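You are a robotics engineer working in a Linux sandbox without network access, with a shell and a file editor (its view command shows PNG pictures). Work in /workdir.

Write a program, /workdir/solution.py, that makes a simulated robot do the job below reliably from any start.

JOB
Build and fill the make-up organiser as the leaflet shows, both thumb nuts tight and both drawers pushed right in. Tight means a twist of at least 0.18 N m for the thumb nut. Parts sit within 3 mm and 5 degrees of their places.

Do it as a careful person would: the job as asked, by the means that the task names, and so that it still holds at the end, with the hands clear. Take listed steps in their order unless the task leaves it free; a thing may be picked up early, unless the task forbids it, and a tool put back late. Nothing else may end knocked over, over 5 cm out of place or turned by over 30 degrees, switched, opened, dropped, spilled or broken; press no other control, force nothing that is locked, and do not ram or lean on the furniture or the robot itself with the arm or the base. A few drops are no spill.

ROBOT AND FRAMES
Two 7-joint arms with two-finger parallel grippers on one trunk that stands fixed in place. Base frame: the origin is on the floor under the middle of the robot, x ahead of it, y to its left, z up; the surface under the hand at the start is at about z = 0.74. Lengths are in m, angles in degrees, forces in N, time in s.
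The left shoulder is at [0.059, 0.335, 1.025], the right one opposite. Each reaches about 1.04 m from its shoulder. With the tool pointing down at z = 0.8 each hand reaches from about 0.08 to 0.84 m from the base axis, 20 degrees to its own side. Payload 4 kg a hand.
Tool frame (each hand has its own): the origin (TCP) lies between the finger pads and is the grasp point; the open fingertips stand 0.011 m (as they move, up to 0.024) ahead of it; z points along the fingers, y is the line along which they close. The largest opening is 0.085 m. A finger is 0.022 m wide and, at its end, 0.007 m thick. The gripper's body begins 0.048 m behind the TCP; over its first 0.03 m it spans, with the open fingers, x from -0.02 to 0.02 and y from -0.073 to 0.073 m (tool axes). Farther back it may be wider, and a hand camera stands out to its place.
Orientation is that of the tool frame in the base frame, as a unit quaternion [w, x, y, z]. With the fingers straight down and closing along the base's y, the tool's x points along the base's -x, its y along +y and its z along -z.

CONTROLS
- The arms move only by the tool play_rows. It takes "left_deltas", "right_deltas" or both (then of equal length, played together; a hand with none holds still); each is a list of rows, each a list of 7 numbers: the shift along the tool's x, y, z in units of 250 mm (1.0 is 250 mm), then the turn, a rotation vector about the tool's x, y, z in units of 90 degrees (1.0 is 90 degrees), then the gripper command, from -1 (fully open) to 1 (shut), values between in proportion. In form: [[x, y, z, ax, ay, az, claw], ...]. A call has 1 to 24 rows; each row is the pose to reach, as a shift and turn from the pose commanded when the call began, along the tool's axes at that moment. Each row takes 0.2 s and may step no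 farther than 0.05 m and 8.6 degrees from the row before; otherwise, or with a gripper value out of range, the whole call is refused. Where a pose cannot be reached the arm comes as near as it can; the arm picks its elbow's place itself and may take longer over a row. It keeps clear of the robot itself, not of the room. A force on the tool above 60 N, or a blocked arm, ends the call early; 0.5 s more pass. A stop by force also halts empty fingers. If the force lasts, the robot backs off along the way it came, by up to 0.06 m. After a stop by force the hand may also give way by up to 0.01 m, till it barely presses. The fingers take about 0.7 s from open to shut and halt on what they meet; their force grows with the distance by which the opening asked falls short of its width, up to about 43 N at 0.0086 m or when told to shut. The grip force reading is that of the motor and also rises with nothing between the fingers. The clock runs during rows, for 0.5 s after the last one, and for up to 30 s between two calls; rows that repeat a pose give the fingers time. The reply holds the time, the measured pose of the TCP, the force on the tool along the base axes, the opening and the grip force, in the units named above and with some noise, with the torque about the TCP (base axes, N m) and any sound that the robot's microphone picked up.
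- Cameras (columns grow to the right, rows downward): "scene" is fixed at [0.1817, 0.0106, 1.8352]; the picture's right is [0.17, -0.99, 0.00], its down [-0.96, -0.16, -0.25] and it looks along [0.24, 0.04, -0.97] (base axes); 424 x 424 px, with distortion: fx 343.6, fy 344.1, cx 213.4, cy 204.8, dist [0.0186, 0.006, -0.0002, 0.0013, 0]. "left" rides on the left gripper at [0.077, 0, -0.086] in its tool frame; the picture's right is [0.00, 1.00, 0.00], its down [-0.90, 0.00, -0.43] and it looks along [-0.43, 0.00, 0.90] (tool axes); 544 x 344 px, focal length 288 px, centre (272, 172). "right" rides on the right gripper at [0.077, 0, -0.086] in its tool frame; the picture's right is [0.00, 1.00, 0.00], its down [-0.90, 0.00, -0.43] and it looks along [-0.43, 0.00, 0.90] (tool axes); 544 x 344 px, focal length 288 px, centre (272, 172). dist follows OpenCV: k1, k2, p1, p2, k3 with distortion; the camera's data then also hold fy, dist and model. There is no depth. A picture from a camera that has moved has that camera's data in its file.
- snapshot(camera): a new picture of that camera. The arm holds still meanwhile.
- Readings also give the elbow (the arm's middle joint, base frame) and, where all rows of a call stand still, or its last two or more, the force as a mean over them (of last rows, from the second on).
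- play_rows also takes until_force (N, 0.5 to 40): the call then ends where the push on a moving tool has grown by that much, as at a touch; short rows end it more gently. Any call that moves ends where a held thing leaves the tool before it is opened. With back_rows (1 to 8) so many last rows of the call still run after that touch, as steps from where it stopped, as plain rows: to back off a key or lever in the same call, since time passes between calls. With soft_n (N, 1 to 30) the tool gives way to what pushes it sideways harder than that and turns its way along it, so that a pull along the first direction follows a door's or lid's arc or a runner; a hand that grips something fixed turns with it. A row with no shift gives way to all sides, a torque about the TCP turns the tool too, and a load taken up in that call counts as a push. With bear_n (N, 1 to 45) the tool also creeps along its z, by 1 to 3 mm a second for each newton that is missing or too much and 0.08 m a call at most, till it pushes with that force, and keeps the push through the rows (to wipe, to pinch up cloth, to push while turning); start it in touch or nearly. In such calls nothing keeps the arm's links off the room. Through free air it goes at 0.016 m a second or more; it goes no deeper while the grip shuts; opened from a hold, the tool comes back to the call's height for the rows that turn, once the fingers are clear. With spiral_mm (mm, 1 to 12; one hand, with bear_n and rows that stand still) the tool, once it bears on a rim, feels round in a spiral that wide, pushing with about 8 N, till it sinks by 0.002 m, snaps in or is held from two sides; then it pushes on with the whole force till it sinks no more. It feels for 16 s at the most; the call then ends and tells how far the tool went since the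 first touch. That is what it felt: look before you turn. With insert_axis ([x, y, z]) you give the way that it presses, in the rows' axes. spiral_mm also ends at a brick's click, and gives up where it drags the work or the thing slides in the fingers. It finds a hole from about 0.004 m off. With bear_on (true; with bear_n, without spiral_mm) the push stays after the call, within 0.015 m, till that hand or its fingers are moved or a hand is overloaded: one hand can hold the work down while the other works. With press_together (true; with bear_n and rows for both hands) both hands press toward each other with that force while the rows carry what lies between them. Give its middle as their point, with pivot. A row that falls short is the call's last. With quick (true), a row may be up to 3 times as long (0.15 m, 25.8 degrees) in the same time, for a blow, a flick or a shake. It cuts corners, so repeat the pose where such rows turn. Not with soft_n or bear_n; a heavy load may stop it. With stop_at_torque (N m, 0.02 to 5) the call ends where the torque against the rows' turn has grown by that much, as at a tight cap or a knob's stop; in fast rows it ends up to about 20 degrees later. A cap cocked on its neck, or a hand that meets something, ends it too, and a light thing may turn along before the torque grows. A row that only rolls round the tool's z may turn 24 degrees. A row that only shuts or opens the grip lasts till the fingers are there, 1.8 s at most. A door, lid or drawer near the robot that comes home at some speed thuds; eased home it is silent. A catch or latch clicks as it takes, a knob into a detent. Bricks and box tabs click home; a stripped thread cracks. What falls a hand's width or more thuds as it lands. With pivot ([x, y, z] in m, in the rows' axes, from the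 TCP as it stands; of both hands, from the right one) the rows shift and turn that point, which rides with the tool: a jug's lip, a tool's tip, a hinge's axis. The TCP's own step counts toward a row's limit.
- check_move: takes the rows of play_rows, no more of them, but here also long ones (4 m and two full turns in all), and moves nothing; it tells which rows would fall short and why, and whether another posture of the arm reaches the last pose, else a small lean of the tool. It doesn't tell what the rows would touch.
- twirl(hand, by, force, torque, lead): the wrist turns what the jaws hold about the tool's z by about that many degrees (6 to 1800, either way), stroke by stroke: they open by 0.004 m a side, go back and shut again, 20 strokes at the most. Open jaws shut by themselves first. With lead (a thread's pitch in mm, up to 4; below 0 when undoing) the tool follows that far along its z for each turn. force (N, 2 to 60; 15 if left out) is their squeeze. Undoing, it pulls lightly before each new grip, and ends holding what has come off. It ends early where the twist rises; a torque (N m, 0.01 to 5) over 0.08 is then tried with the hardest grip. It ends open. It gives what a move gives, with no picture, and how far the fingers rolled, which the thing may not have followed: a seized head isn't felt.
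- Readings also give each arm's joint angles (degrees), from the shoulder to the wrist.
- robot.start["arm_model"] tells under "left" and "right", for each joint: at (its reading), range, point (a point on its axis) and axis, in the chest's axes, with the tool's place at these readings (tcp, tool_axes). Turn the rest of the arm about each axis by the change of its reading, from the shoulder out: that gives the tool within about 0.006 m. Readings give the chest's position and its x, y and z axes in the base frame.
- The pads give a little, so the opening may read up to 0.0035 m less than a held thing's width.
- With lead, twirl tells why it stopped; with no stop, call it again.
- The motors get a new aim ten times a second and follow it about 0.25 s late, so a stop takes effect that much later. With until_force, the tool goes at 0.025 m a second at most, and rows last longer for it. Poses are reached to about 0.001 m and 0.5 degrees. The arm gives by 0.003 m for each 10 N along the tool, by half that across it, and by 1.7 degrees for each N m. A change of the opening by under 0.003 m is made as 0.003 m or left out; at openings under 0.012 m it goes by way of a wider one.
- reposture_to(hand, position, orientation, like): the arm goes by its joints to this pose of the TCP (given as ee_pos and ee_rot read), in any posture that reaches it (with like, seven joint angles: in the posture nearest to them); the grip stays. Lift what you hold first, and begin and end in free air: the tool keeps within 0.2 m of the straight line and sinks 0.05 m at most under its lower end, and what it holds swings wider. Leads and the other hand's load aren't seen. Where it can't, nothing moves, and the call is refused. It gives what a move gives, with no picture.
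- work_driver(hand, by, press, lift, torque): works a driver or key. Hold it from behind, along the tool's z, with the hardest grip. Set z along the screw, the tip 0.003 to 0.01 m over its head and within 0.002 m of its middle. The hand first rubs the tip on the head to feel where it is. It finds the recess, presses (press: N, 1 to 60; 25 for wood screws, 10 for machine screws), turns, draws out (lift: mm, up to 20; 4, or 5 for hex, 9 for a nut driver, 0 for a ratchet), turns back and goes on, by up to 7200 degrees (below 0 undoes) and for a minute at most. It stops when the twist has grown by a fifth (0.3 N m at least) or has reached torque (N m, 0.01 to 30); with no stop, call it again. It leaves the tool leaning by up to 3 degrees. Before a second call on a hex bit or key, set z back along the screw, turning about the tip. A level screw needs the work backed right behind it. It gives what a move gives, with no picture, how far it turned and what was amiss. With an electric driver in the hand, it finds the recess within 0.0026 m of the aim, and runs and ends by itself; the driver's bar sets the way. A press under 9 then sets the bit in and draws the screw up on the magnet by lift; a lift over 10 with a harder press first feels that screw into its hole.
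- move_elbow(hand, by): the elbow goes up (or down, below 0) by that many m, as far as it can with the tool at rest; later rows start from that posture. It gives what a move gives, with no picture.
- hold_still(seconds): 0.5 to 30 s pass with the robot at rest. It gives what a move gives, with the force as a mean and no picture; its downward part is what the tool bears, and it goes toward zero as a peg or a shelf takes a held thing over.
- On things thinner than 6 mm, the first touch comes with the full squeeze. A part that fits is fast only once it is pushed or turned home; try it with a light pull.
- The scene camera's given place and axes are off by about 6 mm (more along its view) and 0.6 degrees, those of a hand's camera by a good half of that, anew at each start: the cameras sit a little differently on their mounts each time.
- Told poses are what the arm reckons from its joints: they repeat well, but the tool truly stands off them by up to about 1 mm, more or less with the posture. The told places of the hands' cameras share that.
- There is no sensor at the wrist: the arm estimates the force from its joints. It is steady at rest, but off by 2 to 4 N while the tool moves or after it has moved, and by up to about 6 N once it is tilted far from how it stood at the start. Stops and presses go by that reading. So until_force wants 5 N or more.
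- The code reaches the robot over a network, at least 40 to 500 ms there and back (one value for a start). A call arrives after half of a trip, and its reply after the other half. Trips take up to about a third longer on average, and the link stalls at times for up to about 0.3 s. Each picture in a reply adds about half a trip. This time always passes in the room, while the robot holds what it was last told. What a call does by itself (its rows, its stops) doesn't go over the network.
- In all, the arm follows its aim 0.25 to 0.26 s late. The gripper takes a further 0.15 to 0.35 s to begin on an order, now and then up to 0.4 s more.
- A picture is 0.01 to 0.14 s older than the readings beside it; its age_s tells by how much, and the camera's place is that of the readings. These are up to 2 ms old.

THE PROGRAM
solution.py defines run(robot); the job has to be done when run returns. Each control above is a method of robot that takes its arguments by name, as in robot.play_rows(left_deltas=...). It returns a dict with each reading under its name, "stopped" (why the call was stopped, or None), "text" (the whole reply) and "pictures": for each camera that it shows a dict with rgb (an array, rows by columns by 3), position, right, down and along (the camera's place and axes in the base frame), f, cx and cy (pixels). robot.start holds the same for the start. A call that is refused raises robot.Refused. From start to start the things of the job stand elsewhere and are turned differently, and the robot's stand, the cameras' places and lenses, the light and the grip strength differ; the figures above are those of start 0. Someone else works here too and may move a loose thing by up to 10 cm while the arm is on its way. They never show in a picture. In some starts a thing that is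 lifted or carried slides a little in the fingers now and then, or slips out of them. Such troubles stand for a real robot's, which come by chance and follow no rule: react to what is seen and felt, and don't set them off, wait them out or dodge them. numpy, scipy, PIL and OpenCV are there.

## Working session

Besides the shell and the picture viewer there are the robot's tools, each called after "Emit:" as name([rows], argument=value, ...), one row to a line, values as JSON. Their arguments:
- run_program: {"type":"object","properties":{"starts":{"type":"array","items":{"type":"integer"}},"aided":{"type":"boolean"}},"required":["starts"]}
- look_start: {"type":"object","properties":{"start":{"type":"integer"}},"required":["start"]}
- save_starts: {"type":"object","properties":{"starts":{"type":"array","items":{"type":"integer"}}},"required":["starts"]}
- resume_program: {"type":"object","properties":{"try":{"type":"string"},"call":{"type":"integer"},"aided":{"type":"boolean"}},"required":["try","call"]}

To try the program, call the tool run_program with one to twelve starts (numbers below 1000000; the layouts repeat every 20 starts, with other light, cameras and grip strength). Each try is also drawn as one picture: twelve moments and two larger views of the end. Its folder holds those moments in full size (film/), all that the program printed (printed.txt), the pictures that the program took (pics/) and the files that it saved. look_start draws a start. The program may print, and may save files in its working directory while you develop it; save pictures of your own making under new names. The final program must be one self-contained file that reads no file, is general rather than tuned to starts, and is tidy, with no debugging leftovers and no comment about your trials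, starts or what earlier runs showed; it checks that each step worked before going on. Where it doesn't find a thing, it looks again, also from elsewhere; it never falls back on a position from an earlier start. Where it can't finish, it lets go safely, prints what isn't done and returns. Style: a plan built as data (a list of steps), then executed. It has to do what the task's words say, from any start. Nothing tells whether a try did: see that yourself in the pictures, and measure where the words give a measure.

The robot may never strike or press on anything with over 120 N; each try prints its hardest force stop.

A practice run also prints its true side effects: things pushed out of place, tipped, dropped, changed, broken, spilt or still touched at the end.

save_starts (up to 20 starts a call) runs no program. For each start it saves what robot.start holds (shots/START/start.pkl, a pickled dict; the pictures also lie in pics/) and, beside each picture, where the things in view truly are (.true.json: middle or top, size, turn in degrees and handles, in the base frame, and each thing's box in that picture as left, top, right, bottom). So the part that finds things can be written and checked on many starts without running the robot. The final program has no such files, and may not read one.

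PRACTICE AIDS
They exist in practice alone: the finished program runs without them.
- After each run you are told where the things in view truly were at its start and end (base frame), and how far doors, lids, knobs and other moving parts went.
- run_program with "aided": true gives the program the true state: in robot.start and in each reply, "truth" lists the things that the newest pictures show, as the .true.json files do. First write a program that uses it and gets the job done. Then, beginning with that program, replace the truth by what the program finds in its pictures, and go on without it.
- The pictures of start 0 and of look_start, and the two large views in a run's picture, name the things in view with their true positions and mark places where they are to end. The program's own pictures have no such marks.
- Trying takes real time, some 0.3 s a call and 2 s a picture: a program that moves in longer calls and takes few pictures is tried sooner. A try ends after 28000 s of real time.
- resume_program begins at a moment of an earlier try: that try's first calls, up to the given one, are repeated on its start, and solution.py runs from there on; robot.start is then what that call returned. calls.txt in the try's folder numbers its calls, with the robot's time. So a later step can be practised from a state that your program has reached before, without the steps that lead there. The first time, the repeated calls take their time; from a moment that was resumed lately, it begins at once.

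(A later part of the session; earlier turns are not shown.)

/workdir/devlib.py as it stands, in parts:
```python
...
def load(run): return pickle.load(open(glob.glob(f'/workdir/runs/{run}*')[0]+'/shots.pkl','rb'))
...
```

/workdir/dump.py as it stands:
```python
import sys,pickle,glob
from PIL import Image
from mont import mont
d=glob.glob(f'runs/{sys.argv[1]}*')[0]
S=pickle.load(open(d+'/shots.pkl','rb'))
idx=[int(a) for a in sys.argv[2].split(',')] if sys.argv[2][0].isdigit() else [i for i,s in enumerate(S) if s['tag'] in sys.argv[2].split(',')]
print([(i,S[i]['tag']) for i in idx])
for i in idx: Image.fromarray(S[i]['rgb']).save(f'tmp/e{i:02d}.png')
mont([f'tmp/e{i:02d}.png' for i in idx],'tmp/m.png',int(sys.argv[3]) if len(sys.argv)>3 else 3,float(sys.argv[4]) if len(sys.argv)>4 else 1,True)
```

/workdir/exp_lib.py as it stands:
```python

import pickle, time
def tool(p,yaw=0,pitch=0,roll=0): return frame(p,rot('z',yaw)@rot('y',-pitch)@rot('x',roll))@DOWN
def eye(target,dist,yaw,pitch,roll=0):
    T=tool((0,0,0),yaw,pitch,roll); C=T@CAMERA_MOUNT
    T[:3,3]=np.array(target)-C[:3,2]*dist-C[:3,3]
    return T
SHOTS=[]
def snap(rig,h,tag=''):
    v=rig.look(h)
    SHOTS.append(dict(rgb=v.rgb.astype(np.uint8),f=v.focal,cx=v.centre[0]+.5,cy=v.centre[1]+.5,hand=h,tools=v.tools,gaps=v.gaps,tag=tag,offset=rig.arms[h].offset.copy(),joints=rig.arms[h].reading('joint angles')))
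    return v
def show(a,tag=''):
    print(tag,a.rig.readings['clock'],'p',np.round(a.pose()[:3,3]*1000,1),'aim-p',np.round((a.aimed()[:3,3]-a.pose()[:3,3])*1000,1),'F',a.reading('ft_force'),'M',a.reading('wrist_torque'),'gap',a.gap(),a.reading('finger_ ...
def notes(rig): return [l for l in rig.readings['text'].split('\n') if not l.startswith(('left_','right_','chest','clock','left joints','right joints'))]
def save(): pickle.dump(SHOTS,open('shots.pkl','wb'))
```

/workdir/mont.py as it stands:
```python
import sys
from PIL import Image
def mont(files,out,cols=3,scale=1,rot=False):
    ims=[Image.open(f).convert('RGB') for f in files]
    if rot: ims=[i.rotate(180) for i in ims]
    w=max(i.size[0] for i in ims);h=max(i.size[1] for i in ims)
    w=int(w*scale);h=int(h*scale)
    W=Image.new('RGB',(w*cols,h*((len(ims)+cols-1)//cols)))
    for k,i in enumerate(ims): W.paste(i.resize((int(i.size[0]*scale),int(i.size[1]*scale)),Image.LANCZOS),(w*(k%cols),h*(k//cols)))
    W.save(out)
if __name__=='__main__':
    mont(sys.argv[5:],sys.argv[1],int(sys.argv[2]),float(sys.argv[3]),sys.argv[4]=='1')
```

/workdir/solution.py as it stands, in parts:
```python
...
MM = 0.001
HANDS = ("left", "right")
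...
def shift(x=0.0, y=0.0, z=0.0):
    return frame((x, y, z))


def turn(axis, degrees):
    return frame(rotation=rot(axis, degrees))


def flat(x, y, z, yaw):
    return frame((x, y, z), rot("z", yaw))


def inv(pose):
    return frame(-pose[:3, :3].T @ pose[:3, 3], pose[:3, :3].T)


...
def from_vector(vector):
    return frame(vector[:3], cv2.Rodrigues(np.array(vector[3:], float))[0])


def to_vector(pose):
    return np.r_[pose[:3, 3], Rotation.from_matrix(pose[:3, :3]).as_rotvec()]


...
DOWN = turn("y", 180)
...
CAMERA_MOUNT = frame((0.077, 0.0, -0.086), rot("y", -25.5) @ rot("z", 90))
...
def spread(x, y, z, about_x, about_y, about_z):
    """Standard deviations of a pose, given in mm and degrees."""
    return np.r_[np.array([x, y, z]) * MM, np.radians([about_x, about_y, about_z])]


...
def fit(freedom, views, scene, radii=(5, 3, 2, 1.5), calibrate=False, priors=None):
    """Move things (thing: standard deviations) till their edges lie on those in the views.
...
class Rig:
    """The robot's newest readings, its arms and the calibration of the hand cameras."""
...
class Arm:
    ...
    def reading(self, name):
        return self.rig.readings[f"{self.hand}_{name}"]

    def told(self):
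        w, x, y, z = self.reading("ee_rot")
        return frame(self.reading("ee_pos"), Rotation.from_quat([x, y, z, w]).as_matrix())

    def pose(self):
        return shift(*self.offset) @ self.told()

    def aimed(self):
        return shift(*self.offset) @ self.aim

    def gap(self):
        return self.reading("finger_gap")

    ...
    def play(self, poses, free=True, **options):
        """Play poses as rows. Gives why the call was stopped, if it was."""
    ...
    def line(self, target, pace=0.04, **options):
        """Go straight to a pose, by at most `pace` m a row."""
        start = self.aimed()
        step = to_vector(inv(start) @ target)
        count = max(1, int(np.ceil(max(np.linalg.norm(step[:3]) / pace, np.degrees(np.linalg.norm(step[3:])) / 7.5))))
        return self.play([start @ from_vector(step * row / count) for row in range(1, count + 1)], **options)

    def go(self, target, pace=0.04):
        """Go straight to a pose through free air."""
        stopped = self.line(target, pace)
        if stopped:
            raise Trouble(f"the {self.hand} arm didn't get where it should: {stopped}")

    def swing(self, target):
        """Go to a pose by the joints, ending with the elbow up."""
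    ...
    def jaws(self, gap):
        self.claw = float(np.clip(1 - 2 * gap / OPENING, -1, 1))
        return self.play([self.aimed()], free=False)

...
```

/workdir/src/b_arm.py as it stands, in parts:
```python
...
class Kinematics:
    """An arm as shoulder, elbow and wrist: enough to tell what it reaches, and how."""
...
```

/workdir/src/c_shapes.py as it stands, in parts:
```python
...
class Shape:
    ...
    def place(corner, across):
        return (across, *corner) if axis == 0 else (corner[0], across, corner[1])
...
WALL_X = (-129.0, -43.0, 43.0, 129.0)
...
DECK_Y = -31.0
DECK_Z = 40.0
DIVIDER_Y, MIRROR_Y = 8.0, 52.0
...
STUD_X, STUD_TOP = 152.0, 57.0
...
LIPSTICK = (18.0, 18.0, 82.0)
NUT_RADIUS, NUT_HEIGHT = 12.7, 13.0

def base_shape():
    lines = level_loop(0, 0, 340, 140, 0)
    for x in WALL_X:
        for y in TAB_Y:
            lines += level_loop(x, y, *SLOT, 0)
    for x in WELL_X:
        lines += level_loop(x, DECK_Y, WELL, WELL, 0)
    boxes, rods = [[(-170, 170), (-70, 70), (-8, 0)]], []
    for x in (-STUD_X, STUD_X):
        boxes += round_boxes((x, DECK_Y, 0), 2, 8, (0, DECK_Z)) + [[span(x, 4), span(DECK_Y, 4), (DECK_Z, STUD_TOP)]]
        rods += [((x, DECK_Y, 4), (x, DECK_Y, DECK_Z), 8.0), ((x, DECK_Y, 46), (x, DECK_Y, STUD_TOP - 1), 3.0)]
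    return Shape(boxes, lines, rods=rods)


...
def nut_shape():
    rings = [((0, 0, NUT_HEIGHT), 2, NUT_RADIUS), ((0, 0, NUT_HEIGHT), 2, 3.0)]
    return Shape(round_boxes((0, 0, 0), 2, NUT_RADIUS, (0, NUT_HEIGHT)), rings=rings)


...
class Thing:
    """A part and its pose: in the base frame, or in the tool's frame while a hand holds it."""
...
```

View /workdir/tmp/m.png

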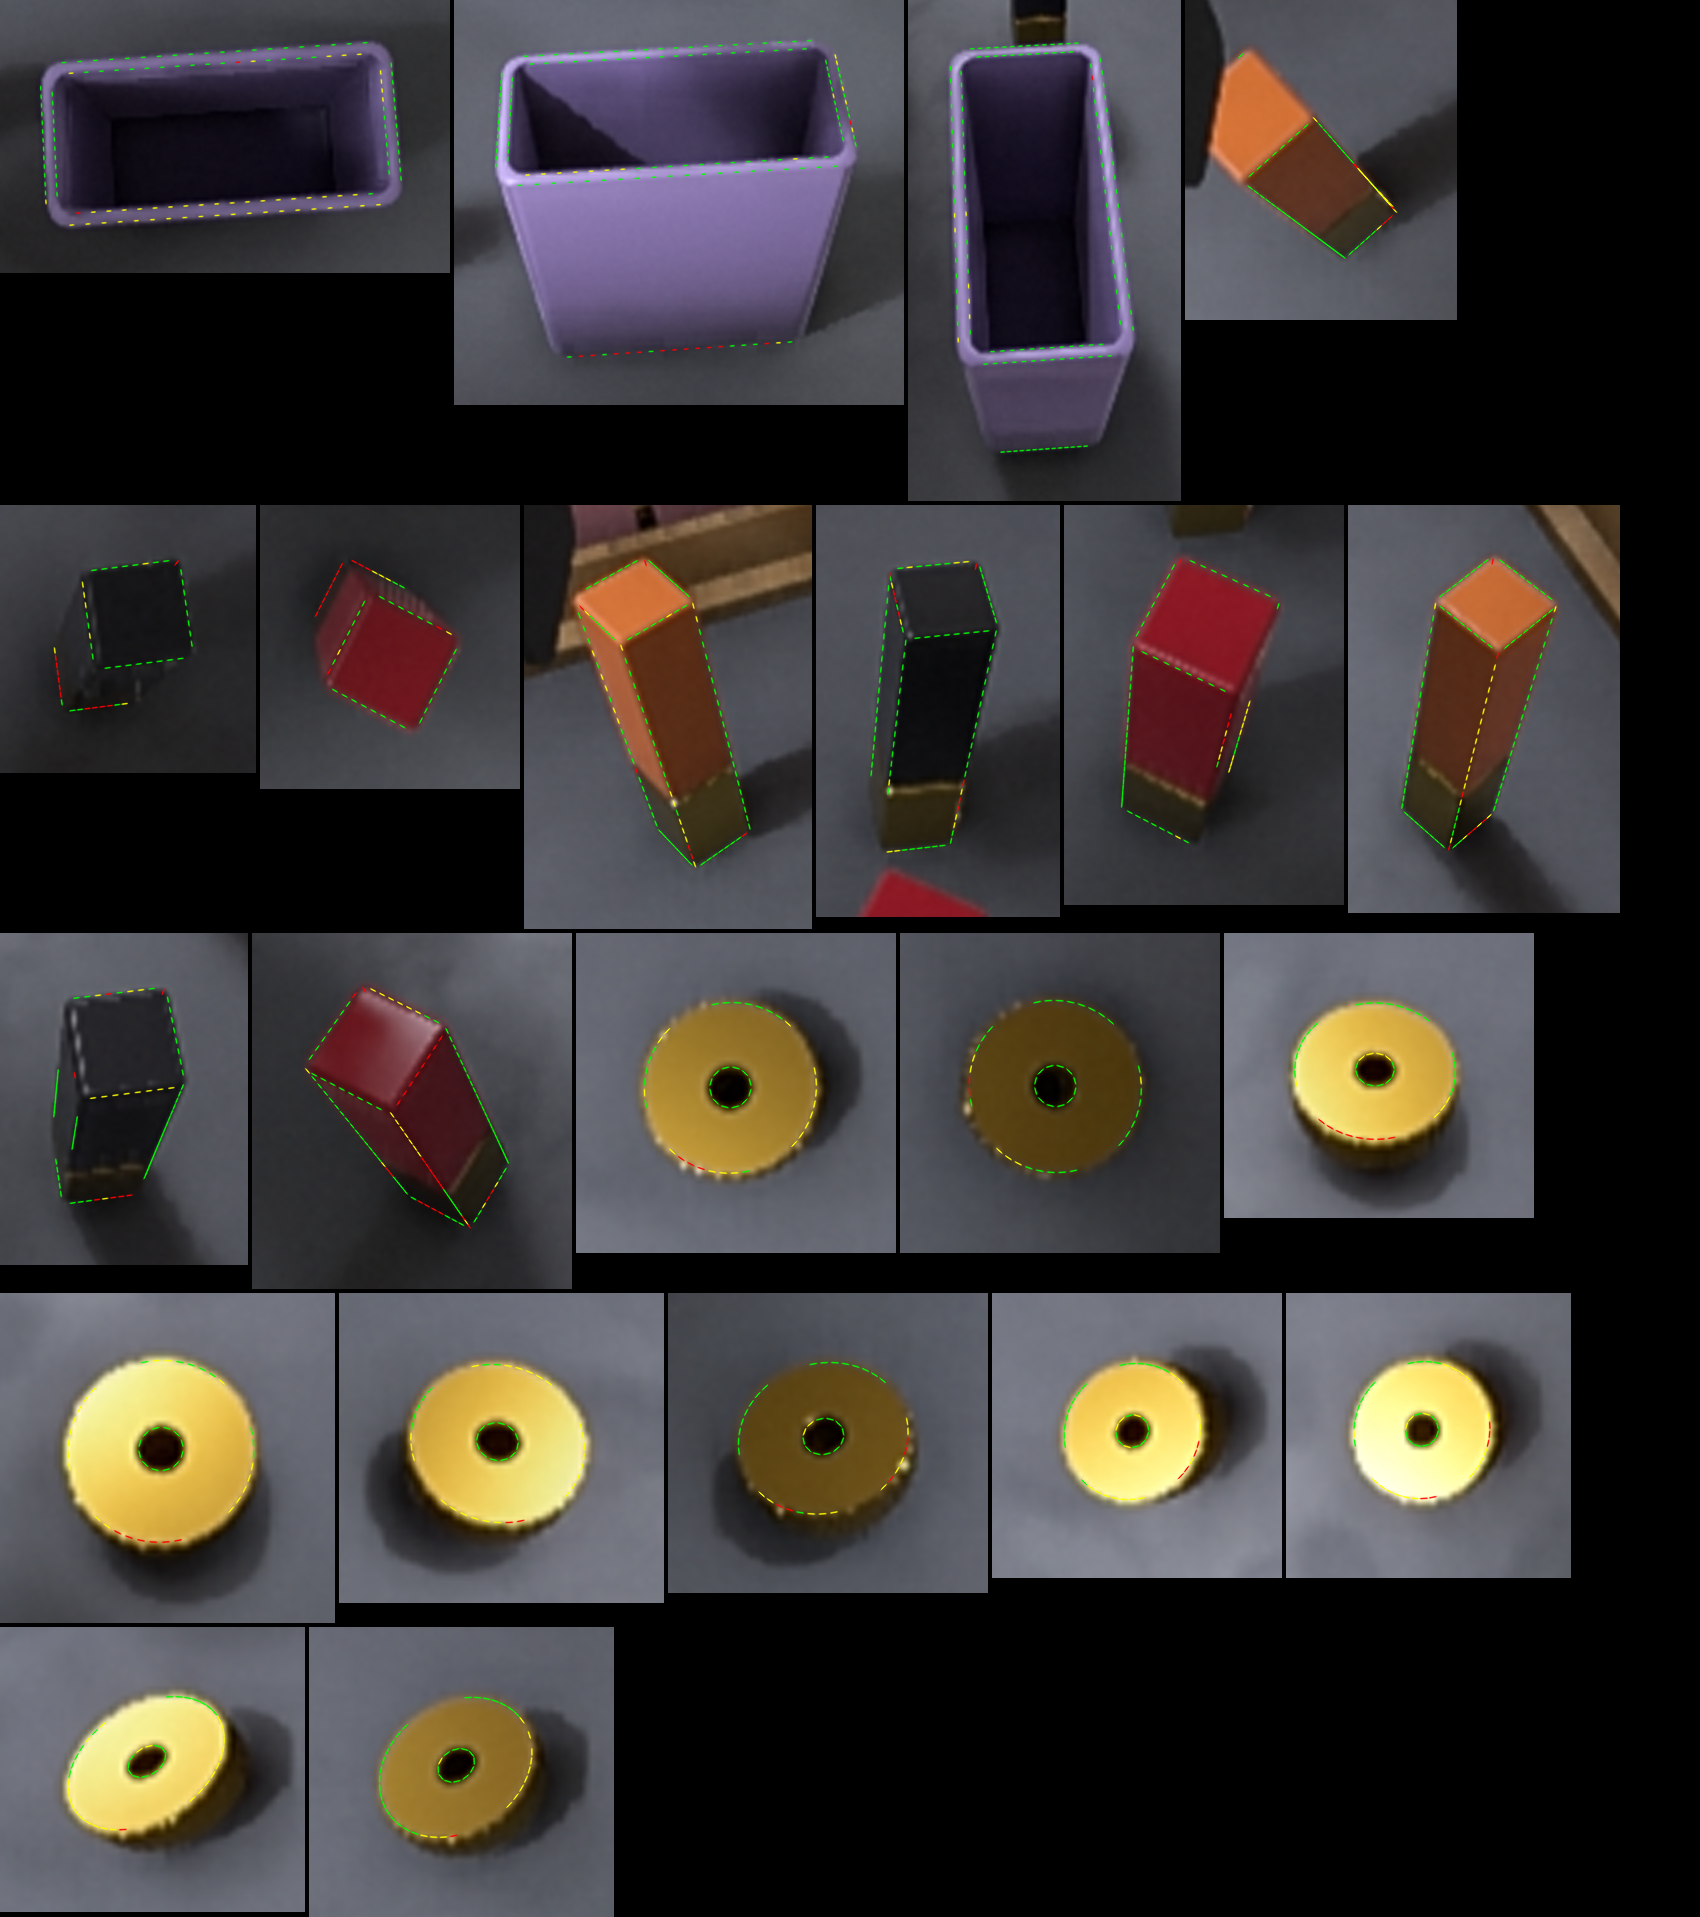

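```bash
cd /workdir && python - <<'E'
s=open('src/c_shapes.py').read()
s=s.replace("NUT_RADIUS, NUT_HEIGHT = 12.7, 13.0","NUT_RADIUS, NUT_HEIGHT = 13.3, 13.0").replace("((0, 0, NUT_HEIGHT), 2, 3.0)]","((0, 0, NUT_HEIGHT), 2, 2.8)]")
s=s.replace("((x, DECK_Y, 4), (x, DECK_Y, DECK_Z), 8.0), ((x, DECK_Y, 46), (x, DECK_Y, STUD_TOP - 1), 3.0)","((x, DECK_Y, 4), (x, DECK_Y, DECK_Z), 7.8), ((x, DECK_Y, 46), (x, DECK_Y, STUD_TOP - 1), 2.9)")
open('src/c_shapes.py','w').write(s)
E
grep -h -o '"name": "thumb nut"[^}]*' shots/[0-3]/pics/*scene.true.json
python - <<'E'
import pickle
from devlib import *
m=pickle.load(open('tmp/mounts0b.pkl','rb'))
for h in HANDS: print(h,list(np.round(to_vector(inv(CAMERA_MOUNT)@m[h]),6)))
E
cat > mk.sh <<'E'
#!/bin/bash
# mk.sh experiment.py -> solution.py
cat src/[a-y]_*.py exp_lib.py "$@" > solution.py && python -m py_compile solution.py
E
chmod +x mk.sh
cat >> exp_lib.py <<'E'
def start0(robot):
    rig=Rig(robot)
    rig.mounts['left']=CAMERA_MOUNT@from_vector([-.000604,-.000449,-.006878,*np.radians([-.003,.258,-.029])])
    rig.mounts['right']=CAMERA_MOUNT@from_vector([-.001233,.002277,-.008516,*np.radians([-.035,-.149,-.042])])
    return rig
def md(T): v=to_vector(T); return np.round(np.r_[v[:3]*1000,np.degrees(v[3:])],2)
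def rel(a,target,tag=''):
    print('  ',tag,a.rig.readings['clock'],'err',md(inv(target)@a.pose()),'F',a.reading('ft_force'),'M',a.reading('wrist_torque'),'gap',a.gap(),[n for n in notes(a.rig) if n.strip()])
np.set_printoptions(suppress=True,linewidth=200)
E
cat > x1.py <<'E'
def run(robot):
    rig=start0(robot); L=rig.arms['left']; R=rig.arms['right']
    base=Thing('base',flat(.5152,.151,.756,-72.35))
    walls=[Thing('wall',flat(x,y,.755,-92.1)@shift(0,-.001)) for x,y in((.5244,.3916),(.5259,.4333),(.5275,.4758),(.529,.5177))]
    scene=[base]+walls
    G=shift(0,.030,.080)@turn('z',-90)@DOWN
    for k,(w,x) in enumerate(zip(walls,WALL_X[::-1])):
        L.jaws(.025)
        L.swing(shift(0,0,.09)@w.pose@G)
        v=snap(rig,'left','prewall')
        print('wall',k,list(fit({w:spread(3,3,.5,.3,.5,2)},[v],scene,radii=(3,2,1.5)).values()),md(w.pose))
        L.go(w.pose@G,0.02); rel(L,w.pose@G,'at')
        L.jaws(0); rel(L,w.pose@G,'closed')
        v=snap(rig,'left','held')
        g=to_vector(inv(L.pose())@w.pose); w.holder='left'; w.pose=inv(L.pose())@w.pose
        print('   in hand by seen',md(G@w.pose))
        L.go(shift(0,0,.13)@L.aimed())
        v=snap(rig,'left','held')
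        print('   in hand fit',list(fit({w:spread(1,1,1,.5,.5,.5)},[v],scene,radii=(3,2,1.5)).values()),md(G@w.pose))
        goal=lambda: base.pose@shift(x*MM)@inv(w.pose)
        L.swing(shift(0,0,.13)@goal())
        L.go(shift(0,0,.025)@goal())
        v=snap(rig,'left','over')
        print('   base',list(fit({base:spread(3,3,.3,.05,.05,2)},[v],scene,radii=(3,2,1.5)).values()),md(base.pose))
        print('   in hand fit',list(fit({w:spread(1,1,1,.5,.5,.5)},[v],scene,radii=(3,2,1.5)).values()),md(G@w.pose))
        L.go(shift(0,0,.010)@goal(),0.005); rel(L,goal(),'above')
        print('  ',L.line(shift(0,0,-.002)@goal(),0.002,free=False,until_force=5)); rel(L,goal(),'down')
        snap(rig,'left','down')
        if (inv(goal())@L.pose())[2,3]<-0.003:
            print('  ',L.play([L.aimed()]*3,free=False,bear_n=8,spiral_mm=2)); rel(L,goal(),'spiral')
            L.aim=L.told()
        L.jaws(.02); rel(L,goal(),'open')
        w.holder=None; w.pose=base.pose@shift(x*MM)
        L.go(shift(0,0,.12)@L.aimed())
        v=snap(rig,'left','after')
        print('   base',list(fit({base:spread(3,3,.3,.05,.05,2),w:spread(2,2,3,2,3,1)},[v],scene,radii=(3,2,1.5)).values()),md(base.pose),md(inv(base.pose)@w.pose))
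    save()
E
./mk.sh x1.py
```

```text
"name": "thumb nut", "centre": [0.292, -0.223, 0.746], "size": [0.026, 0.025, 0.013], "yaw": -7.0, "tilt": 0, "foot_top_z": [0.74, 0.753], "box": [290, 265, 299, 274]
"name": "thumb nut", "centre": [0.378, -0.237, 0.746], "size": [0.026, 0.025, 0.013], "yaw": 46.0, "tilt": 0, "foot_top_z": [0.74, 0.753], "box": [191, 322, 203, 334]
"name": "thumb nut", "centre": [0.343, -0.238, 0.746], "size": [0.026, 0.025, 0.013], "yaw": -25.0, "tilt": 0, "foot_top_z": [0.74, 0.753], "box": [268, 146, 277, 153]
"name": "thumb nut", "centre": [0.367, -0.324, 0.746], "size": [0.026, 0.025, 0.013], "yaw": -106.0, "tilt": 0, "foot_top_z": [0.74, 0.753], "box": [186, 295, 200, 310]
left [np.float64(-0.000604), np.float64(-0.000449), np.float64(-0.006878), np.float64(-4.9e-05), np.float64(0.004501), np.float64(-0.0005)]
right [np.float64(-0.001233), np.float64(0.002277), np.float64(-0.008516), np.float64(-0.000606), np.float64(-0.002602), np.float64(-0.000728)]
```

Emit:
run_program(starts=[0], aided=true)

```text
start 0: the program ran to its end; ended at 145 s after 92 calls; force stops 0; side effects: none; picture: runs/007_start0/film.png
truly, at the start (base frame, m): organiser base middle [0.516, 0.152, 0.777], turned -72.0 degrees; stepped wall panel middle [0.53, 0.519, 0.789], turned -92.0 degrees; stepped wall panel middle [0.528, 0.477, 0.789], turned -92.0 degrees; stepped wall panel middle [0.526, 0.435, 0.789], turned -92.0 degrees; stepped wall panel middle [0.525, 0.393, 0.789], turned -92.0 degrees; slotted divider middle [0.401, -0.083, 0.785], turned 174.0 degrees; mirror panel middle [0.397, -0.127, 0.837], turned 174.0 degrees; deck board middle [0.322, 0.13, 0.753], turned -89.0 degrees; small drawer middle [0.305, 0.366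, 0.759], turned -179.0 degrees; brush cup middle [0.581, -0.343, 0.789], turned 154.0 degrees; small drawer middle [0.341, 0.492, 0.759], turned -13.0 degrees; brush cup middle [0.682, -0.169, 0.789], turned 88.0 degrees; lipstick middle [0.442, -0.344, 0.781], turned -57.0 degrees; lipstick middle [0.415, -0.219, 0.781], turned -77.0 degrees; lipstick middle [0.485, -0.287, 0.781], turned -112.0 degrees; thumb nut middle [0.292, -0.223, 0.746], turned -7.0 degrees
truly, at the end (base frame, m): organiser base middle [0.516, 0.152, 0.777], turned -72.0 degrees; stepped wall panel middle [0.478, 0.275, 0.79], turned -72.0 degrees; stepped wall panel middle [0.504, 0.193, 0.79], turned -73.0 degrees; stepped wall panel middle [0.53, 0.112, 0.79], turned -73.0 degrees; stepped wall panel middle [0.556, 0.03, 0.79], turned -72.0 degrees; slotted divider middle [0.401, -0.083, 0.785], turned 174.0 degrees; mirror panel middle [0.397, -0.127, 0.837], turned 174.0 degrees; deck board middle [0.322, 0.13, 0.753], turned -89.0 degrees; small drawer middle [0.305, 0.366, 0.759], turned -179.0 degrees; brush cup middle [0.581, -0.343, 0.789], turned 154.0 degrees; small drawer middle [0.341, 0.492, 0.759], turned -13.0 degrees; brush cup middle [0.682, -0.169, 0.789], turned 88.0 degrees; lipstick middle [0.442, -0.344, 0.781], turned -57.0 degrees; lipstick middle [0.415, -0.219, 0.781], turned -77.0 degrees; lipstick middle [0.485, -0.287, 0.781], turned -112.0 degrees; thumb nut middle [0.292, -0.223, 0.746], turned -7.0 degrees
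.33   0.18 -91.99]
   at 84.3 err [-0.13 -0.09 -0.36 -0.09  0.02 -0.15] F [0.9, -0.1, 0.3] M [0.19, 0.12, 0.13] gap 0.0248 []
   closed 86.0 err [-0.11  0.31 -0.06 -0.09  0.02 -0.15] F [0.8, -0.2, 0.3] M [0.21, 0.12, 0.09] gap 0.005 []
   in hand by seen [-0.38  0.12  0.07 -0.02  0.09 -0.15]
   in hand fit [np.float64(0.875)] [-0.11 -0.26  0.23 -0.06  0.12  0.02]
   base [np.float64(0.9961389961389961)] [515.17 150.89 755.91  -0.07  -0.   -72.36]
   in hand fit [np.float64(0.9294117647058824)] [-0.25 -0.2   0.65  0.09  0.24  0.04]
   above 100.6 err [  0.15   0.29 -10.25   0.03   0.22   0.11] F [-0.2, -0.2, -0.8] M [0.07, -0.17, 0.08] gap 0.005 []
   stopped in row 6 (left hand): the force on the tool changed by as much as was asked; the commanded pose now lies on the row's line, as far along as the tool got
   down 102.8 err [-0.11  0.15 -0.15  0.03  0.22  0.11] F [-0.6, -0.5, 0.2] M [0.15, -0.12, -0.07] gap 0.005 ["stopped in row 6 (left hand): the force on the tool changed by as much as was asked; the commanded pose now lies on the row's line, as far along as the tool got"]
   open 106.3 err [-0.08 -0.17 -0.43  0.03  0.22  0.11] F [-0.7, -0.7, 0.0] M [0.14, -0.11, -0.07] gap 0.0201 []
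   base [np.float64(0.9604221635883905), np.float64(0.9656652360515021)] [515.38 151.09 756.03  -0.09  -0.   -72.29] [-43.19  -0.41  -1.07   0.11   0.23  -0.03]
wall 3 [np.float64(0.9173553719008265)] [527.53 517.2  755.26  -0.08  -0.14 -92.11]
   at 119.2 err [ 0.42 -0.14 -0.06  0.02 -0.15 -0.16] F [-0.6, 0.0, 1.2] M [0.11, -0.1, 0.11] gap 0.0248 []
   closed 120.7 err [ 0.12 -0.03  0.04  0.02 -0.03 -0.16] F [-0.7, -0.2, 1.4] M [0.15, -0.13, 0.1] gap 0.005 []
   in hand by seen [ 0.19 -0.39  0.14  0.03 -0.02 -0.16]
   in hand fit [np.float64(0.8735632183908046)] [-0.07 -0.21 -0.51  0.15  0.07  0.03]
   base [np.float64(0.993103448275862)] [515.34 150.93 756.17  -0.1    0.   -72.25]
   in hand fit [np.float64(0.9036144578313253)] [-0.26 -0.18 -0.53  0.36  0.26  0.1 ]
   above 135.0 err [  0.04  -0.21 -10.03  -0.07  -0.09  -0.07] F [1.1, -0.4, -0.2] M [0.2, 0.08, 0.03] gap 0.005 []
   None
   down 137.3 err [ 0.16 -0.05  0.37 -0.09  0.02 -0.07] F [-0.7, 1.0, 2.9] M [0.09, -0.07, -0.04] gap 0.005 []
   open 140.8 err [-0.02 -0.03  2.3  -0.09  0.02 -0.07] F [0.5, 0.9, -0.8] M [-0.01, -0.01, -0.01] gap 0.0201 []
   base [np.float64(0.9704797047970479), np.float64(0.9659574468085106)] [515.52 150.79 756.15  -0.09   0.03 -72.39] [-129.02   -0.22   -0.67    0.17    0.08   -0.06]
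```

```bash
cd /workdir && cut -c1-220 runs/007*/printed.txt | grep -v "^   stopped"; python dump.py 007 0,1,3,4,5,21,22,23 3
```

```text
wall 0 [np.float64(0.9672727272727273)] [523.03 391.31 755.22  -0.18  -0.45 -92.21]
   at 13.9 err [ 0.03 -0.37  0.37 -0.06 -0.29  0.08] F [1.4, 0.1, 0.0] M [0.1, 0.19, 0.06] gap 0.0257 []
   closed 15.6 err [-0.06 -0.36 -0.13 -0.06 -0.17  0.08] F [1.4, 0.2, 0.1] M [0.11, 0.18, 0.06] gap 0.005 []
   in hand by seen [ 0.38 -0.09 -0.2   0.17  0.06  0.08]
   in hand fit [np.float64(0.8602150537634409)] [ 0.41  0.32  0.35  0.07 -0.41 -0.14]
   base [np.float64(1.0)] [515.38 150.98 755.88  -0.02   0.   -72.34]
   in hand fit [np.float64(0.896551724137931)] [ 0.14 -0.08 -0.25  0.04 -0.16 -0.09]
   above 30.1 err [-0.22  0.56 -9.82 -0.02 -0.04  0.15] F [0.7, 0.2, 0.6] M [0.07, 0.06, 0.06] gap 0.005 []
   None
   down 32.4 err [-0.22 -0.04  0.08 -0.02 -0.04  0.15] F [-1.2, 1.6, 3.8] M [-0.14, -0.03, 0.03] gap 0.005 []
   open 35.8 err [-0.15 -0.17  2.42 -0.02 -0.04  0.15] F [-0.8, 0.9, -0.2] M [-0.04, -0.18, 0.07] gap 0.0201 []
   base [np.float64(0.9975308641975309), np.float64(0.9625)] [515.09 150.9  755.78  -0.01  -0.   -72.37] [129.    -2.4   -4.51  -0.82  -0.14  -0.08]
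wall 1 [np.float64(0.9407407407407408)] [524.79 433.71 755.32   0.09  -0.11 -92.15]
   at 49.2 err [-0.13 -0.3   0.21  0.13 -0.25 -0.32] F [0.3, -2.1, 0.4] M [0.41, -0.06, 0.01] gap 0.0248 []
   closed 50.9 err [-0.13 -0.3  -0.49  0.13 -0.13 -0.32] F [0.2, -1.9, 0.2] M [0.4, -0.04, 0.04] gap 0.005 []
   in hand by seen [ 0.28  0.33 -0.47  0.13 -0.13 -0.32]
   in hand fit [np.float64(0.8160919540229885)] [ 0.03  0.17 -0.1  -0.09 -0.01 -0.01]
   base [np.float64(0.9931972789115646)] [515.11 150.94 755.94   0.    -0.   -72.37]
   in hand fit [np.float64(0.8809523809523809)] [-0.3   0.06 -0.56  0.24  0.26  0.05]
   above 65.4 err [ 0.72 -0.14 -9.88 -0.19  0.17  0.09] F [0.5, 0.6, -0.3] M [-0.07, -0.09, 0.11] gap 0.005 []
   None
   down 67.7 err [-0.06 -0.24  0.02 -0.19  0.17  0.09] F [-1.1, 0.9, 3.9] M [0.08, -0.07, 0.02] gap 0.005 []
   open 71.0 err [-0.54 -0.5   1.92 -0.08  0.18  0.09] F [0.1, 0.7, 0.9] M [-0.08, 0.0, -0.13] gap 0.0201 []
   base [np.float64(0.9976958525345622), np.float64(0.9728506787330317)] [515.28 150.83 756.14  -0.05  -0.01 -72.31] [42.66 -0.61 -1.25 -0.2   0.27  0.05]
wall 2 [np.float64(0.96415770609319)] [526.39 475.95 755.1    0.33   0.18 -91.99]
   at 84.3 err [-0.13 -0.09 -0.36 -0.09  0.02 -0.15] F [0.9, -0.1, 0.3] M [0.19, 0.12, 0.13] gap 0.0248 []
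   closed 86.0 err [-0.11  0.31 -0.06 -0.09  0.02 -0.15] F [0.8, -0.2, 0.3] M [0.21, 0.12, 0.09] gap 0.005 []
   in hand by seen [-0.38  0.12  0.07 -0.02  0.09 -0.15]
   in hand fit [np.float64(0.875)] [-0.11 -0.26  0.23 -0.06  0.12  0.02]
   base [np.float64(0.9961389961389961)] [515.17 150.89 755.91  -0.07  -0.   -72.36]
   in hand fit [np.float64(0.9294117647058824)] [-0.25 -0.2   0.65  0.09  0.24  0.04]
   above 100.6 err [  0.15   0.29 -10.25   0.03   0.22   0.11] F [-0.2, -0.2, -0.8] M [0.07, -0.17, 0.08] gap 0.005 []
   down 102.8 err [-0.11  0.15 -0.15  0.03  0.22  0.11] F [-0.6, -0.5, 0.2] M [0.15, -0.12, -0.07] gap 0.005 ["stopped in row 6 (left hand): the force on the tool changed by as much as was asked; the commanded pose now l
   open 106.3 err [-0.08 -0.17 -0.43  0.03  0.22  0.11] F [-0.7, -0.7, 0.0] M [0.14, -0.11, -0.07] gap 0.0201 []
   base [np.float64(0.9604221635883905), np.float64(0.9656652360515021)] [515.38 151.09 756.03  -0.09  -0.   -72.29] [-43.19  -0.41  -1.07   0.11   0.23  -0.03]
wall 3 [np.float64(0.9173553719008265)] [527.53 517.2  755.26  -0.08  -0.14 -92.11]
   at 119.2 err [ 0.42 -0.14 -0.06  0.02 -0.15 -0.16] F [-0.6, 0.0, 1.2] M [0.11, -0.1, 0.11] gap 0.0248 []
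   closed 120.7 err [ 0.12 -0.03  0.04  0.02 -0.03 -0.16] F [-0.7, -0.2, 1.4] M [0.15, -0.13, 0.1] gap 0.005 []
   in hand by seen [ 0.19 -0.39  0.14  0.03 -0.02 -0.16]
   in hand fit [np.float64(0.8735632183908046)] [-0.07 -0.21 -0.51  0.15  0.07  0.03]
   base [np.float64(0.993103448275862)] [515.34 150.93 756.17  -0.1    0.   -72.25]
   in hand fit [np.float64(0.9036144578313253)] [-0.26 -0.18 -0.53  0.36  0.26  0.1 ]
   above 135.0 err [  0.04  -0.21 -10.03  -0.07  -0.09  -0.07] F [1.1, -0.4, -0.2] M [0.2, 0.08, 0.03] gap 0.005 []
   None
   down 137.3 err [ 0.16 -0.05  0.37 -0.09  0.02 -0.07] F [-0.7, 1.0, 2.9] M [0.09, -0.07, -0.04] gap 0.005 []
   open 140.8 err [-0.02 -0.03  2.3  -0.09  0.02 -0.07] F [0.5, 0.9, -0.8] M [-0.01, -0.01, -0.01] gap 0.0201 []
   base [np.float64(0.9704797047970479), np.float64(0.9659574468085106)] [515.52 150.79 756.15  -0.09   0.03 -72.39] [-129.02   -0.22   -0.67    0.17    0.08   -0.06]
[(0, 'prewall'), (1, 'held'), (3, 'over'), (4, 'down'), (5, 'after'), (21, 'over'), (22, 'down'), (23, 'after')]
```

View /workdir/tmp/m.png

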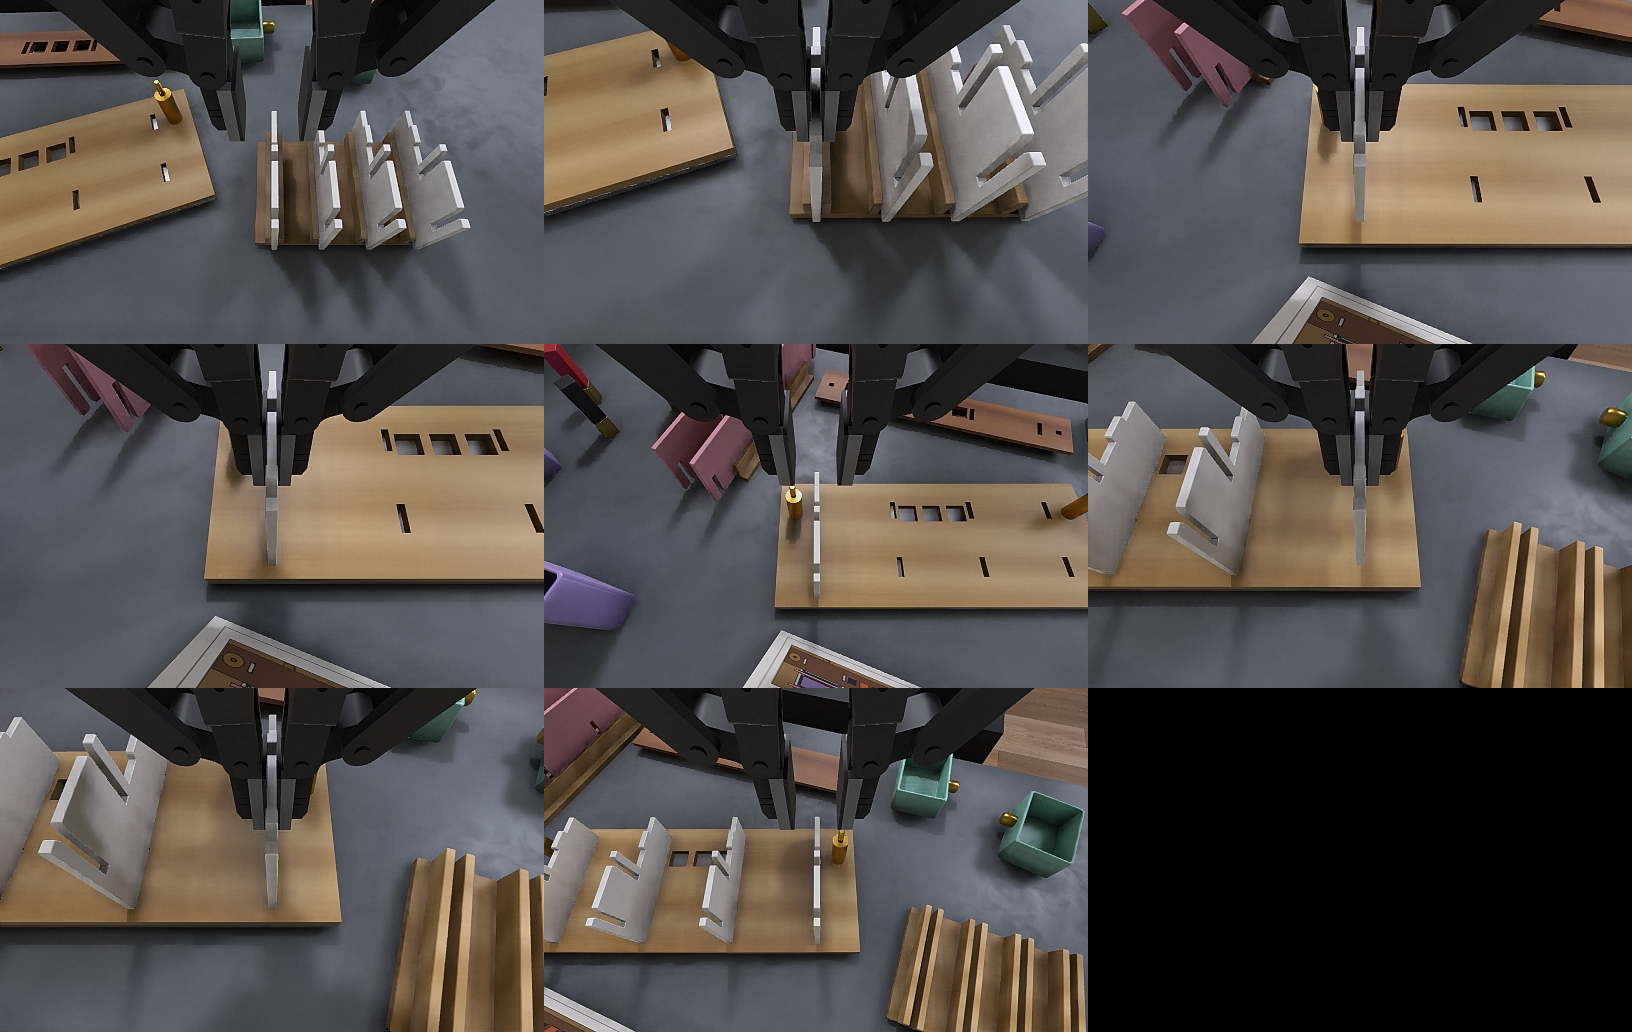

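```bash
cd /workdir && tail -3 runs/007*/calls.txt; cat >> exp_lib.py <<'E'
def F(*a,**k): return [round(float(x),2) for x in fit(*a,**k).values()]
def pick(rig,h,w,G,scene,pre,up=.09,lift=.13,sq=0,free=spread(3,3,.5,.3,.5,2)):
    A=rig.arms[h]; A.jaws(pre)
    A.swing(shift(0,0,up)@w.pose@G)
    v=snap(rig,h,'pre'+w.kind)
    print(w.kind,F({w:free},[v],scene,radii=(4,3,2,1.5)),md(w.pose))
    A.go(w.pose@G,0.02); rel(A,w.pose@G,'at')
    A.jaws(sq); rel(A,w.pose@G,'closed')
    w.holder=h; w.pose=inv(A.pose())@w.pose
    print('   in hand by seen',md(G@w.pose))
    A.go(shift(0,0,lift)@A.aimed())
    v=snap(rig,h,'held'); rel(A,A.aimed(),'lifted')
    print('   in hand fit',F({w:spread(1,1,1,.5,.5,.5)},[v],scene,radii=(4,3,2,1.5)),md(G@w.pose))
def put(rig,h,w,G,base,place,scene,depth,opening,up=.13,spiral=True,release=True):
    A=rig.arms[h]
    goal=lambda: base.pose@place@inv(w.pose)
    A.swing(shift(0,0,up)@goal())
    A.go(shift(0,0,depth+.015)@goal())
    v=snap(rig,h,'over')
    print('   base',F({base:spread(3,3,.3,.05,.05,2)},[v],scene,radii=(3,2,1.5)),md(base.pose))
    print('   in hand fit',F({w:spread(1,1,1,.5,.5,.5)},[v],scene,radii=(3,2,1.5)),md(G@w.pose))
    A.go(shift(0,0,depth+.003)@goal(),0.005); rel(A,goal(),'above')
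    A.line(shift(0,0,-.002)@goal(),0.003,free=False,until_force=5); rel(A,goal(),'down')
    snap(rig,h,'down')
    if spiral and (A.pose()[2,3]-goal()[2,3])>0.002:
        A.play([A.aimed()]*3,free=False,bear_n=8,spiral_mm=2,insert_axis=list(-A.aimed()[2,:3])); rel(A,goal(),'spiral')
        A.aim=A.told()
        A.line(shift(0,0,goal()[2,3]-A.aimed()[2,3]-.002)@A.aimed(),0.003,free=False,until_force=5); rel(A,goal(),'down')
    if not release: return goal()
    A.jaws(opening); rel(A,goal(),'open')
    w.holder=None; w.pose=base.pose@place
    A.go(shift(0,0,.12)@A.aimed())
    v=snap(rig,h,'after')
    print('   base',F({base:spread(3,3,.3,.05,.05,2),w:spread(2,2,3,2,3,1)},[v],scene,radii=(3,2,1.5)),md(base.pose),md(inv(base.pose@place)@w.pose))
def built(base,n):
    P=[('wall',shift(x*MM)) for x in WALL_X]+[('mirror',shift(0,MIRROR_Y*MM)),('divider',shift(0,DIVIDER_Y*MM)),('deck',shift(0,DECK_Y*MM,DECK_Z*MM))]
    return [base]+[Thing(k,base.pose@p) for k,p in P[:n]]
E
cat > x2.py <<'E'
def run(robot):
    rig=start0(robot); L=rig.arms['left']; R=rig.arms['right']
    base=Thing('base',flat(.5152,.151,.756,-72.35))
    scene=built(base,4)
    L.swing(tool((.45,.55,1.05),180))
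    div,mir=Thing('divider',flat(.4016,-.0842,.748,173.6)),Thing('mirror',flat(.3967,-.1283,.748,173.6))
    deck=Thing('deck',flat(.3222,.1288,.751,-89.3))
    scene+=[div,mir,deck]
    G=shift(0,0,.183)@turn('z',0)@DOWN
    pick(rig,'right',mir,G,scene,.025,up=.07,lift=.11)
    put(rig,'right',mir,G,base,shift(0,MIRROR_Y*MM),scene,.0375,.02,up=.11)
    G=shift(.09,0,.080)@turn('z',0)@DOWN
    pick(rig,'right',div,G,scene,.025,up=.09,lift=.15)
    put(rig,'right',div,G,base,shift(0,DIVIDER_Y*MM),scene,.0375,.015,up=.15)
    save()
E
./mk.sh x2.py
```

```text
90 142.5 s play_rows
91 143.9 s hold_still
92 144.3 s snapshot
```

Emit:
resume_program(try="007_start0", call=92, aided=true)

```text
start 0: the program crashed; ended at 170 s after 11 calls; force stops 0; side effects: tidy mirror is still touched; picture: runs/008_start0/film.png
truly, at the start (base frame, m): organiser base middle [0.516, 0.152, 0.777], turned -72.0 degrees; stepped wall panel middle [0.53, 0.519, 0.789], turned -92.0 degrees; stepped wall panel middle [0.528, 0.477, 0.789], turned -92.0 degrees; stepped wall panel middle [0.526, 0.435, 0.789], turned -92.0 degrees; stepped wall panel middle [0.525, 0.393, 0.789], turned -92.0 degrees; slotted divider middle [0.401, -0.083, 0.785], turned 174.0 degrees; mirror panel middle [0.397, -0.127, 0.837], turned 174.0 degrees; deck board middle [0.322, 0.13, 0.753], turned -89.0 degrees; small drawer middle [0.305, 0.366, 0.759], turned -179.0 degrees; brush cup middle [0.581, -0.343, 0.789], turned 154.0 degrees; small drawer middle [0.341, 0.492, 0.759], turned -13.0 degrees; brush cup middle [0.682, -0.169, 0.789], turned 88.0 degrees; lipstick middle [0.442, -0.344, 0.781], turned -57.0 degrees; lipstick middle [0.415, -0.219, 0.781], turned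 -77.0 degrees; lipstick middle [0.485, -0.287, 0.781], turned -112.0 degrees; thumb nut middle [0.292, -0.223, 0.746], turned -7.0 degrees
truly, at the end (base frame, m): organiser base middle [0.516, 0.152, 0.777], turned -72.0 degrees; stepped wall panel middle [0.478, 0.275, 0.79], turned -72.0 degrees; stepped wall panel middle [0.504, 0.193, 0.79], turned -73.0 degrees; stepped wall panel middle [0.53, 0.112, 0.79], turned -73.0 degrees; stepped wall panel middle [0.556, 0.03, 0.79], turned -72.0 degrees; slotted divider middle [0.401, -0.083, 0.785], turned 174.0 degrees; mirror panel middle [0.396, -0.126, 0.947], turned 174.0 degrees; deck board middle [0.322, 0.13, 0.753], turned -89.0 degrees; small drawer middle [0.305, 0.366, 0.759], turned -179.0 degrees; brush cup middle [0.581, -0.343, 0.789], turned 154.0 degrees; small drawer middle [0.341, 0.492, 0.759], turned -13.0 degrees; brush cup middle [0.682, -0.169, 0.789], turned 88.0 degrees; lipstick middle [0.442, -0.344, 0.781], turned -57.0 degrees; lipstick middle [0.415, -0.219, 0.781], turned -77.0 degrees; lipstick middle [0.485, -0.287, 0.781], turned -112.0 degrees; thumb nut middle [0.292, -0.223, 0.746], turned -7.0 degrees
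mirror [0.92] [ 395.89 -127.82  747.99    0.11    0.27  173.68]
   at 164.2 err [ 0.27  0.18  0.53 -0.16  0.2  -0.01] F [-1.5, 0.2, 0.5] M [-0.03, -0.13, 0.28] gap 0.0251 []
   closed 165.9 err [ 0.27  0.18  0.13 -0.04  0.31  0.11] F [-1.5, 0.2, 0.6] M [-0.06, -0.14, 0.29] gap 0.005 []
   in hand by seen [ 1.25 -0.29  0.14 -0.04 -0.31  0.11]
   lifted 168.7 err [-0.43  0.25 -0.27 -0.06 -0.04 -0.01] F [-0.6, -0.5, -1.9] M [0.22, 0.09, -0.09] gap 0.005 []
   in hand fit [1.0] [ 1.2  -0.75 -0.55 -0.26  0.04  0.04]
Traceback (most recent call last):
  File "solution.py", line 549, in call
    self.readings = getattr(self.robot, control)(**arguments)
                    ~~~~~~~~~~~~~~~~~~~~~~~~~~~~^^^^^^^^^^^^^
Refused: it found no way there; nothing moved

During handling of the above exception, another exception occurred:

Traceback (most recent call last):
  File "solution.py", line 717, in run
    put(rig,'right',mir,G,base,shift(0,MIRROR_Y*MM),scene,.0375,.02,up=.11)
    ~~~^^^^^^^^^^^^^^^^^^^^^^^^^^^^^^^^^^^^^^^^^^^^^^^^^^^^^^^^^^^^^^^^^^^^
  File "solution.py", line 686, in put
    A.swing(shift(0,0,up)@goal())
    ~~~~~~~^^^^^^^^^^^^^^^^^^^^^^
  File "solution.py", line 636, in swing
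    stopped = self.rig.call("reposture_to", hand=self.hand, position=told[:3, 3].tolist(),
              ~~~~~~~~~~~~~^^^^^^^^^^^^^^^^^^^^^^^^^^^^^^^^^^^^^^^^^^^^^^^^^^^^^^^^^^^^^^^
  File "solution.py", line 551, in call
    raise Trouble(f"{control} was refused: {refusal}")
<run_path>.Trouble: reposture_to was refused: it found no way there; nothing moved
```

```bash
cd /workdir && python mont.py tmp/m.png 5 0.8 0 $(for i in $(seq 0 19); do echo shots/$i/pics/000_scene.png; done); python - <<'E'
from devlib import *
st=pickle.load(open('shots/0/start.pkl','rb'))
for h in HANDS:
    k=Kinematics(st,h); print(k.shoulder,k.upper,k.fore,k.hand)
print(st['arm_model']['left'])
E
```

```text
[0.06  0.33  1.025] 0.4207725276203284 0.31438449389243106 0.3095002100160838
[ 0.06  -0.33   1.025] 0.4207708640103304 0.3144674545958611 0.3095002100160838
{'at': [-8.85, 26.27, -37.25, 83.54, 16.02, 75.57, 150.42], 'range': [[-175.0, 175.0], [-126.0, 126.0], [-175.0, 175.0], [2.0, 145.0], [-175.0, 175.0], [-117.0, 117.0], [-175.0, 175.0]], 'point': [[0.06, 0.33, -0.1284], [0.0592, 0.3353, 0.0], [0.1502, 0.3559, 0.1887], [0.2396, 0.3647, 0.379], [0.4125, 0.2597, 0.3288], [0.5017, 0.2089, 0.3024], [0.5016, 0.2087, 0.1349]], 'axis': [[0.0, 0.0, -1.0], [-0.1539, 0.9881, 0.0], [0.4373, 0.0681, 0.8967], [0.4138, 0.8701, -0.2679], [0.8426, -0.4774, -0.2492], [0.4928, 0.8701, -0.0006], [-0.0003, -0.0005, -1.0]], 'slides': [False, False, False, False, False, False, False], 'tcp': [0.5015, 0.2086, -0.0071], 'tool_axes': [[-1.0, -0.0009, 0.0003], [-0.0009, 1.0, -0.0005], [-0.0003, -0.0005, -1.0]]}
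```

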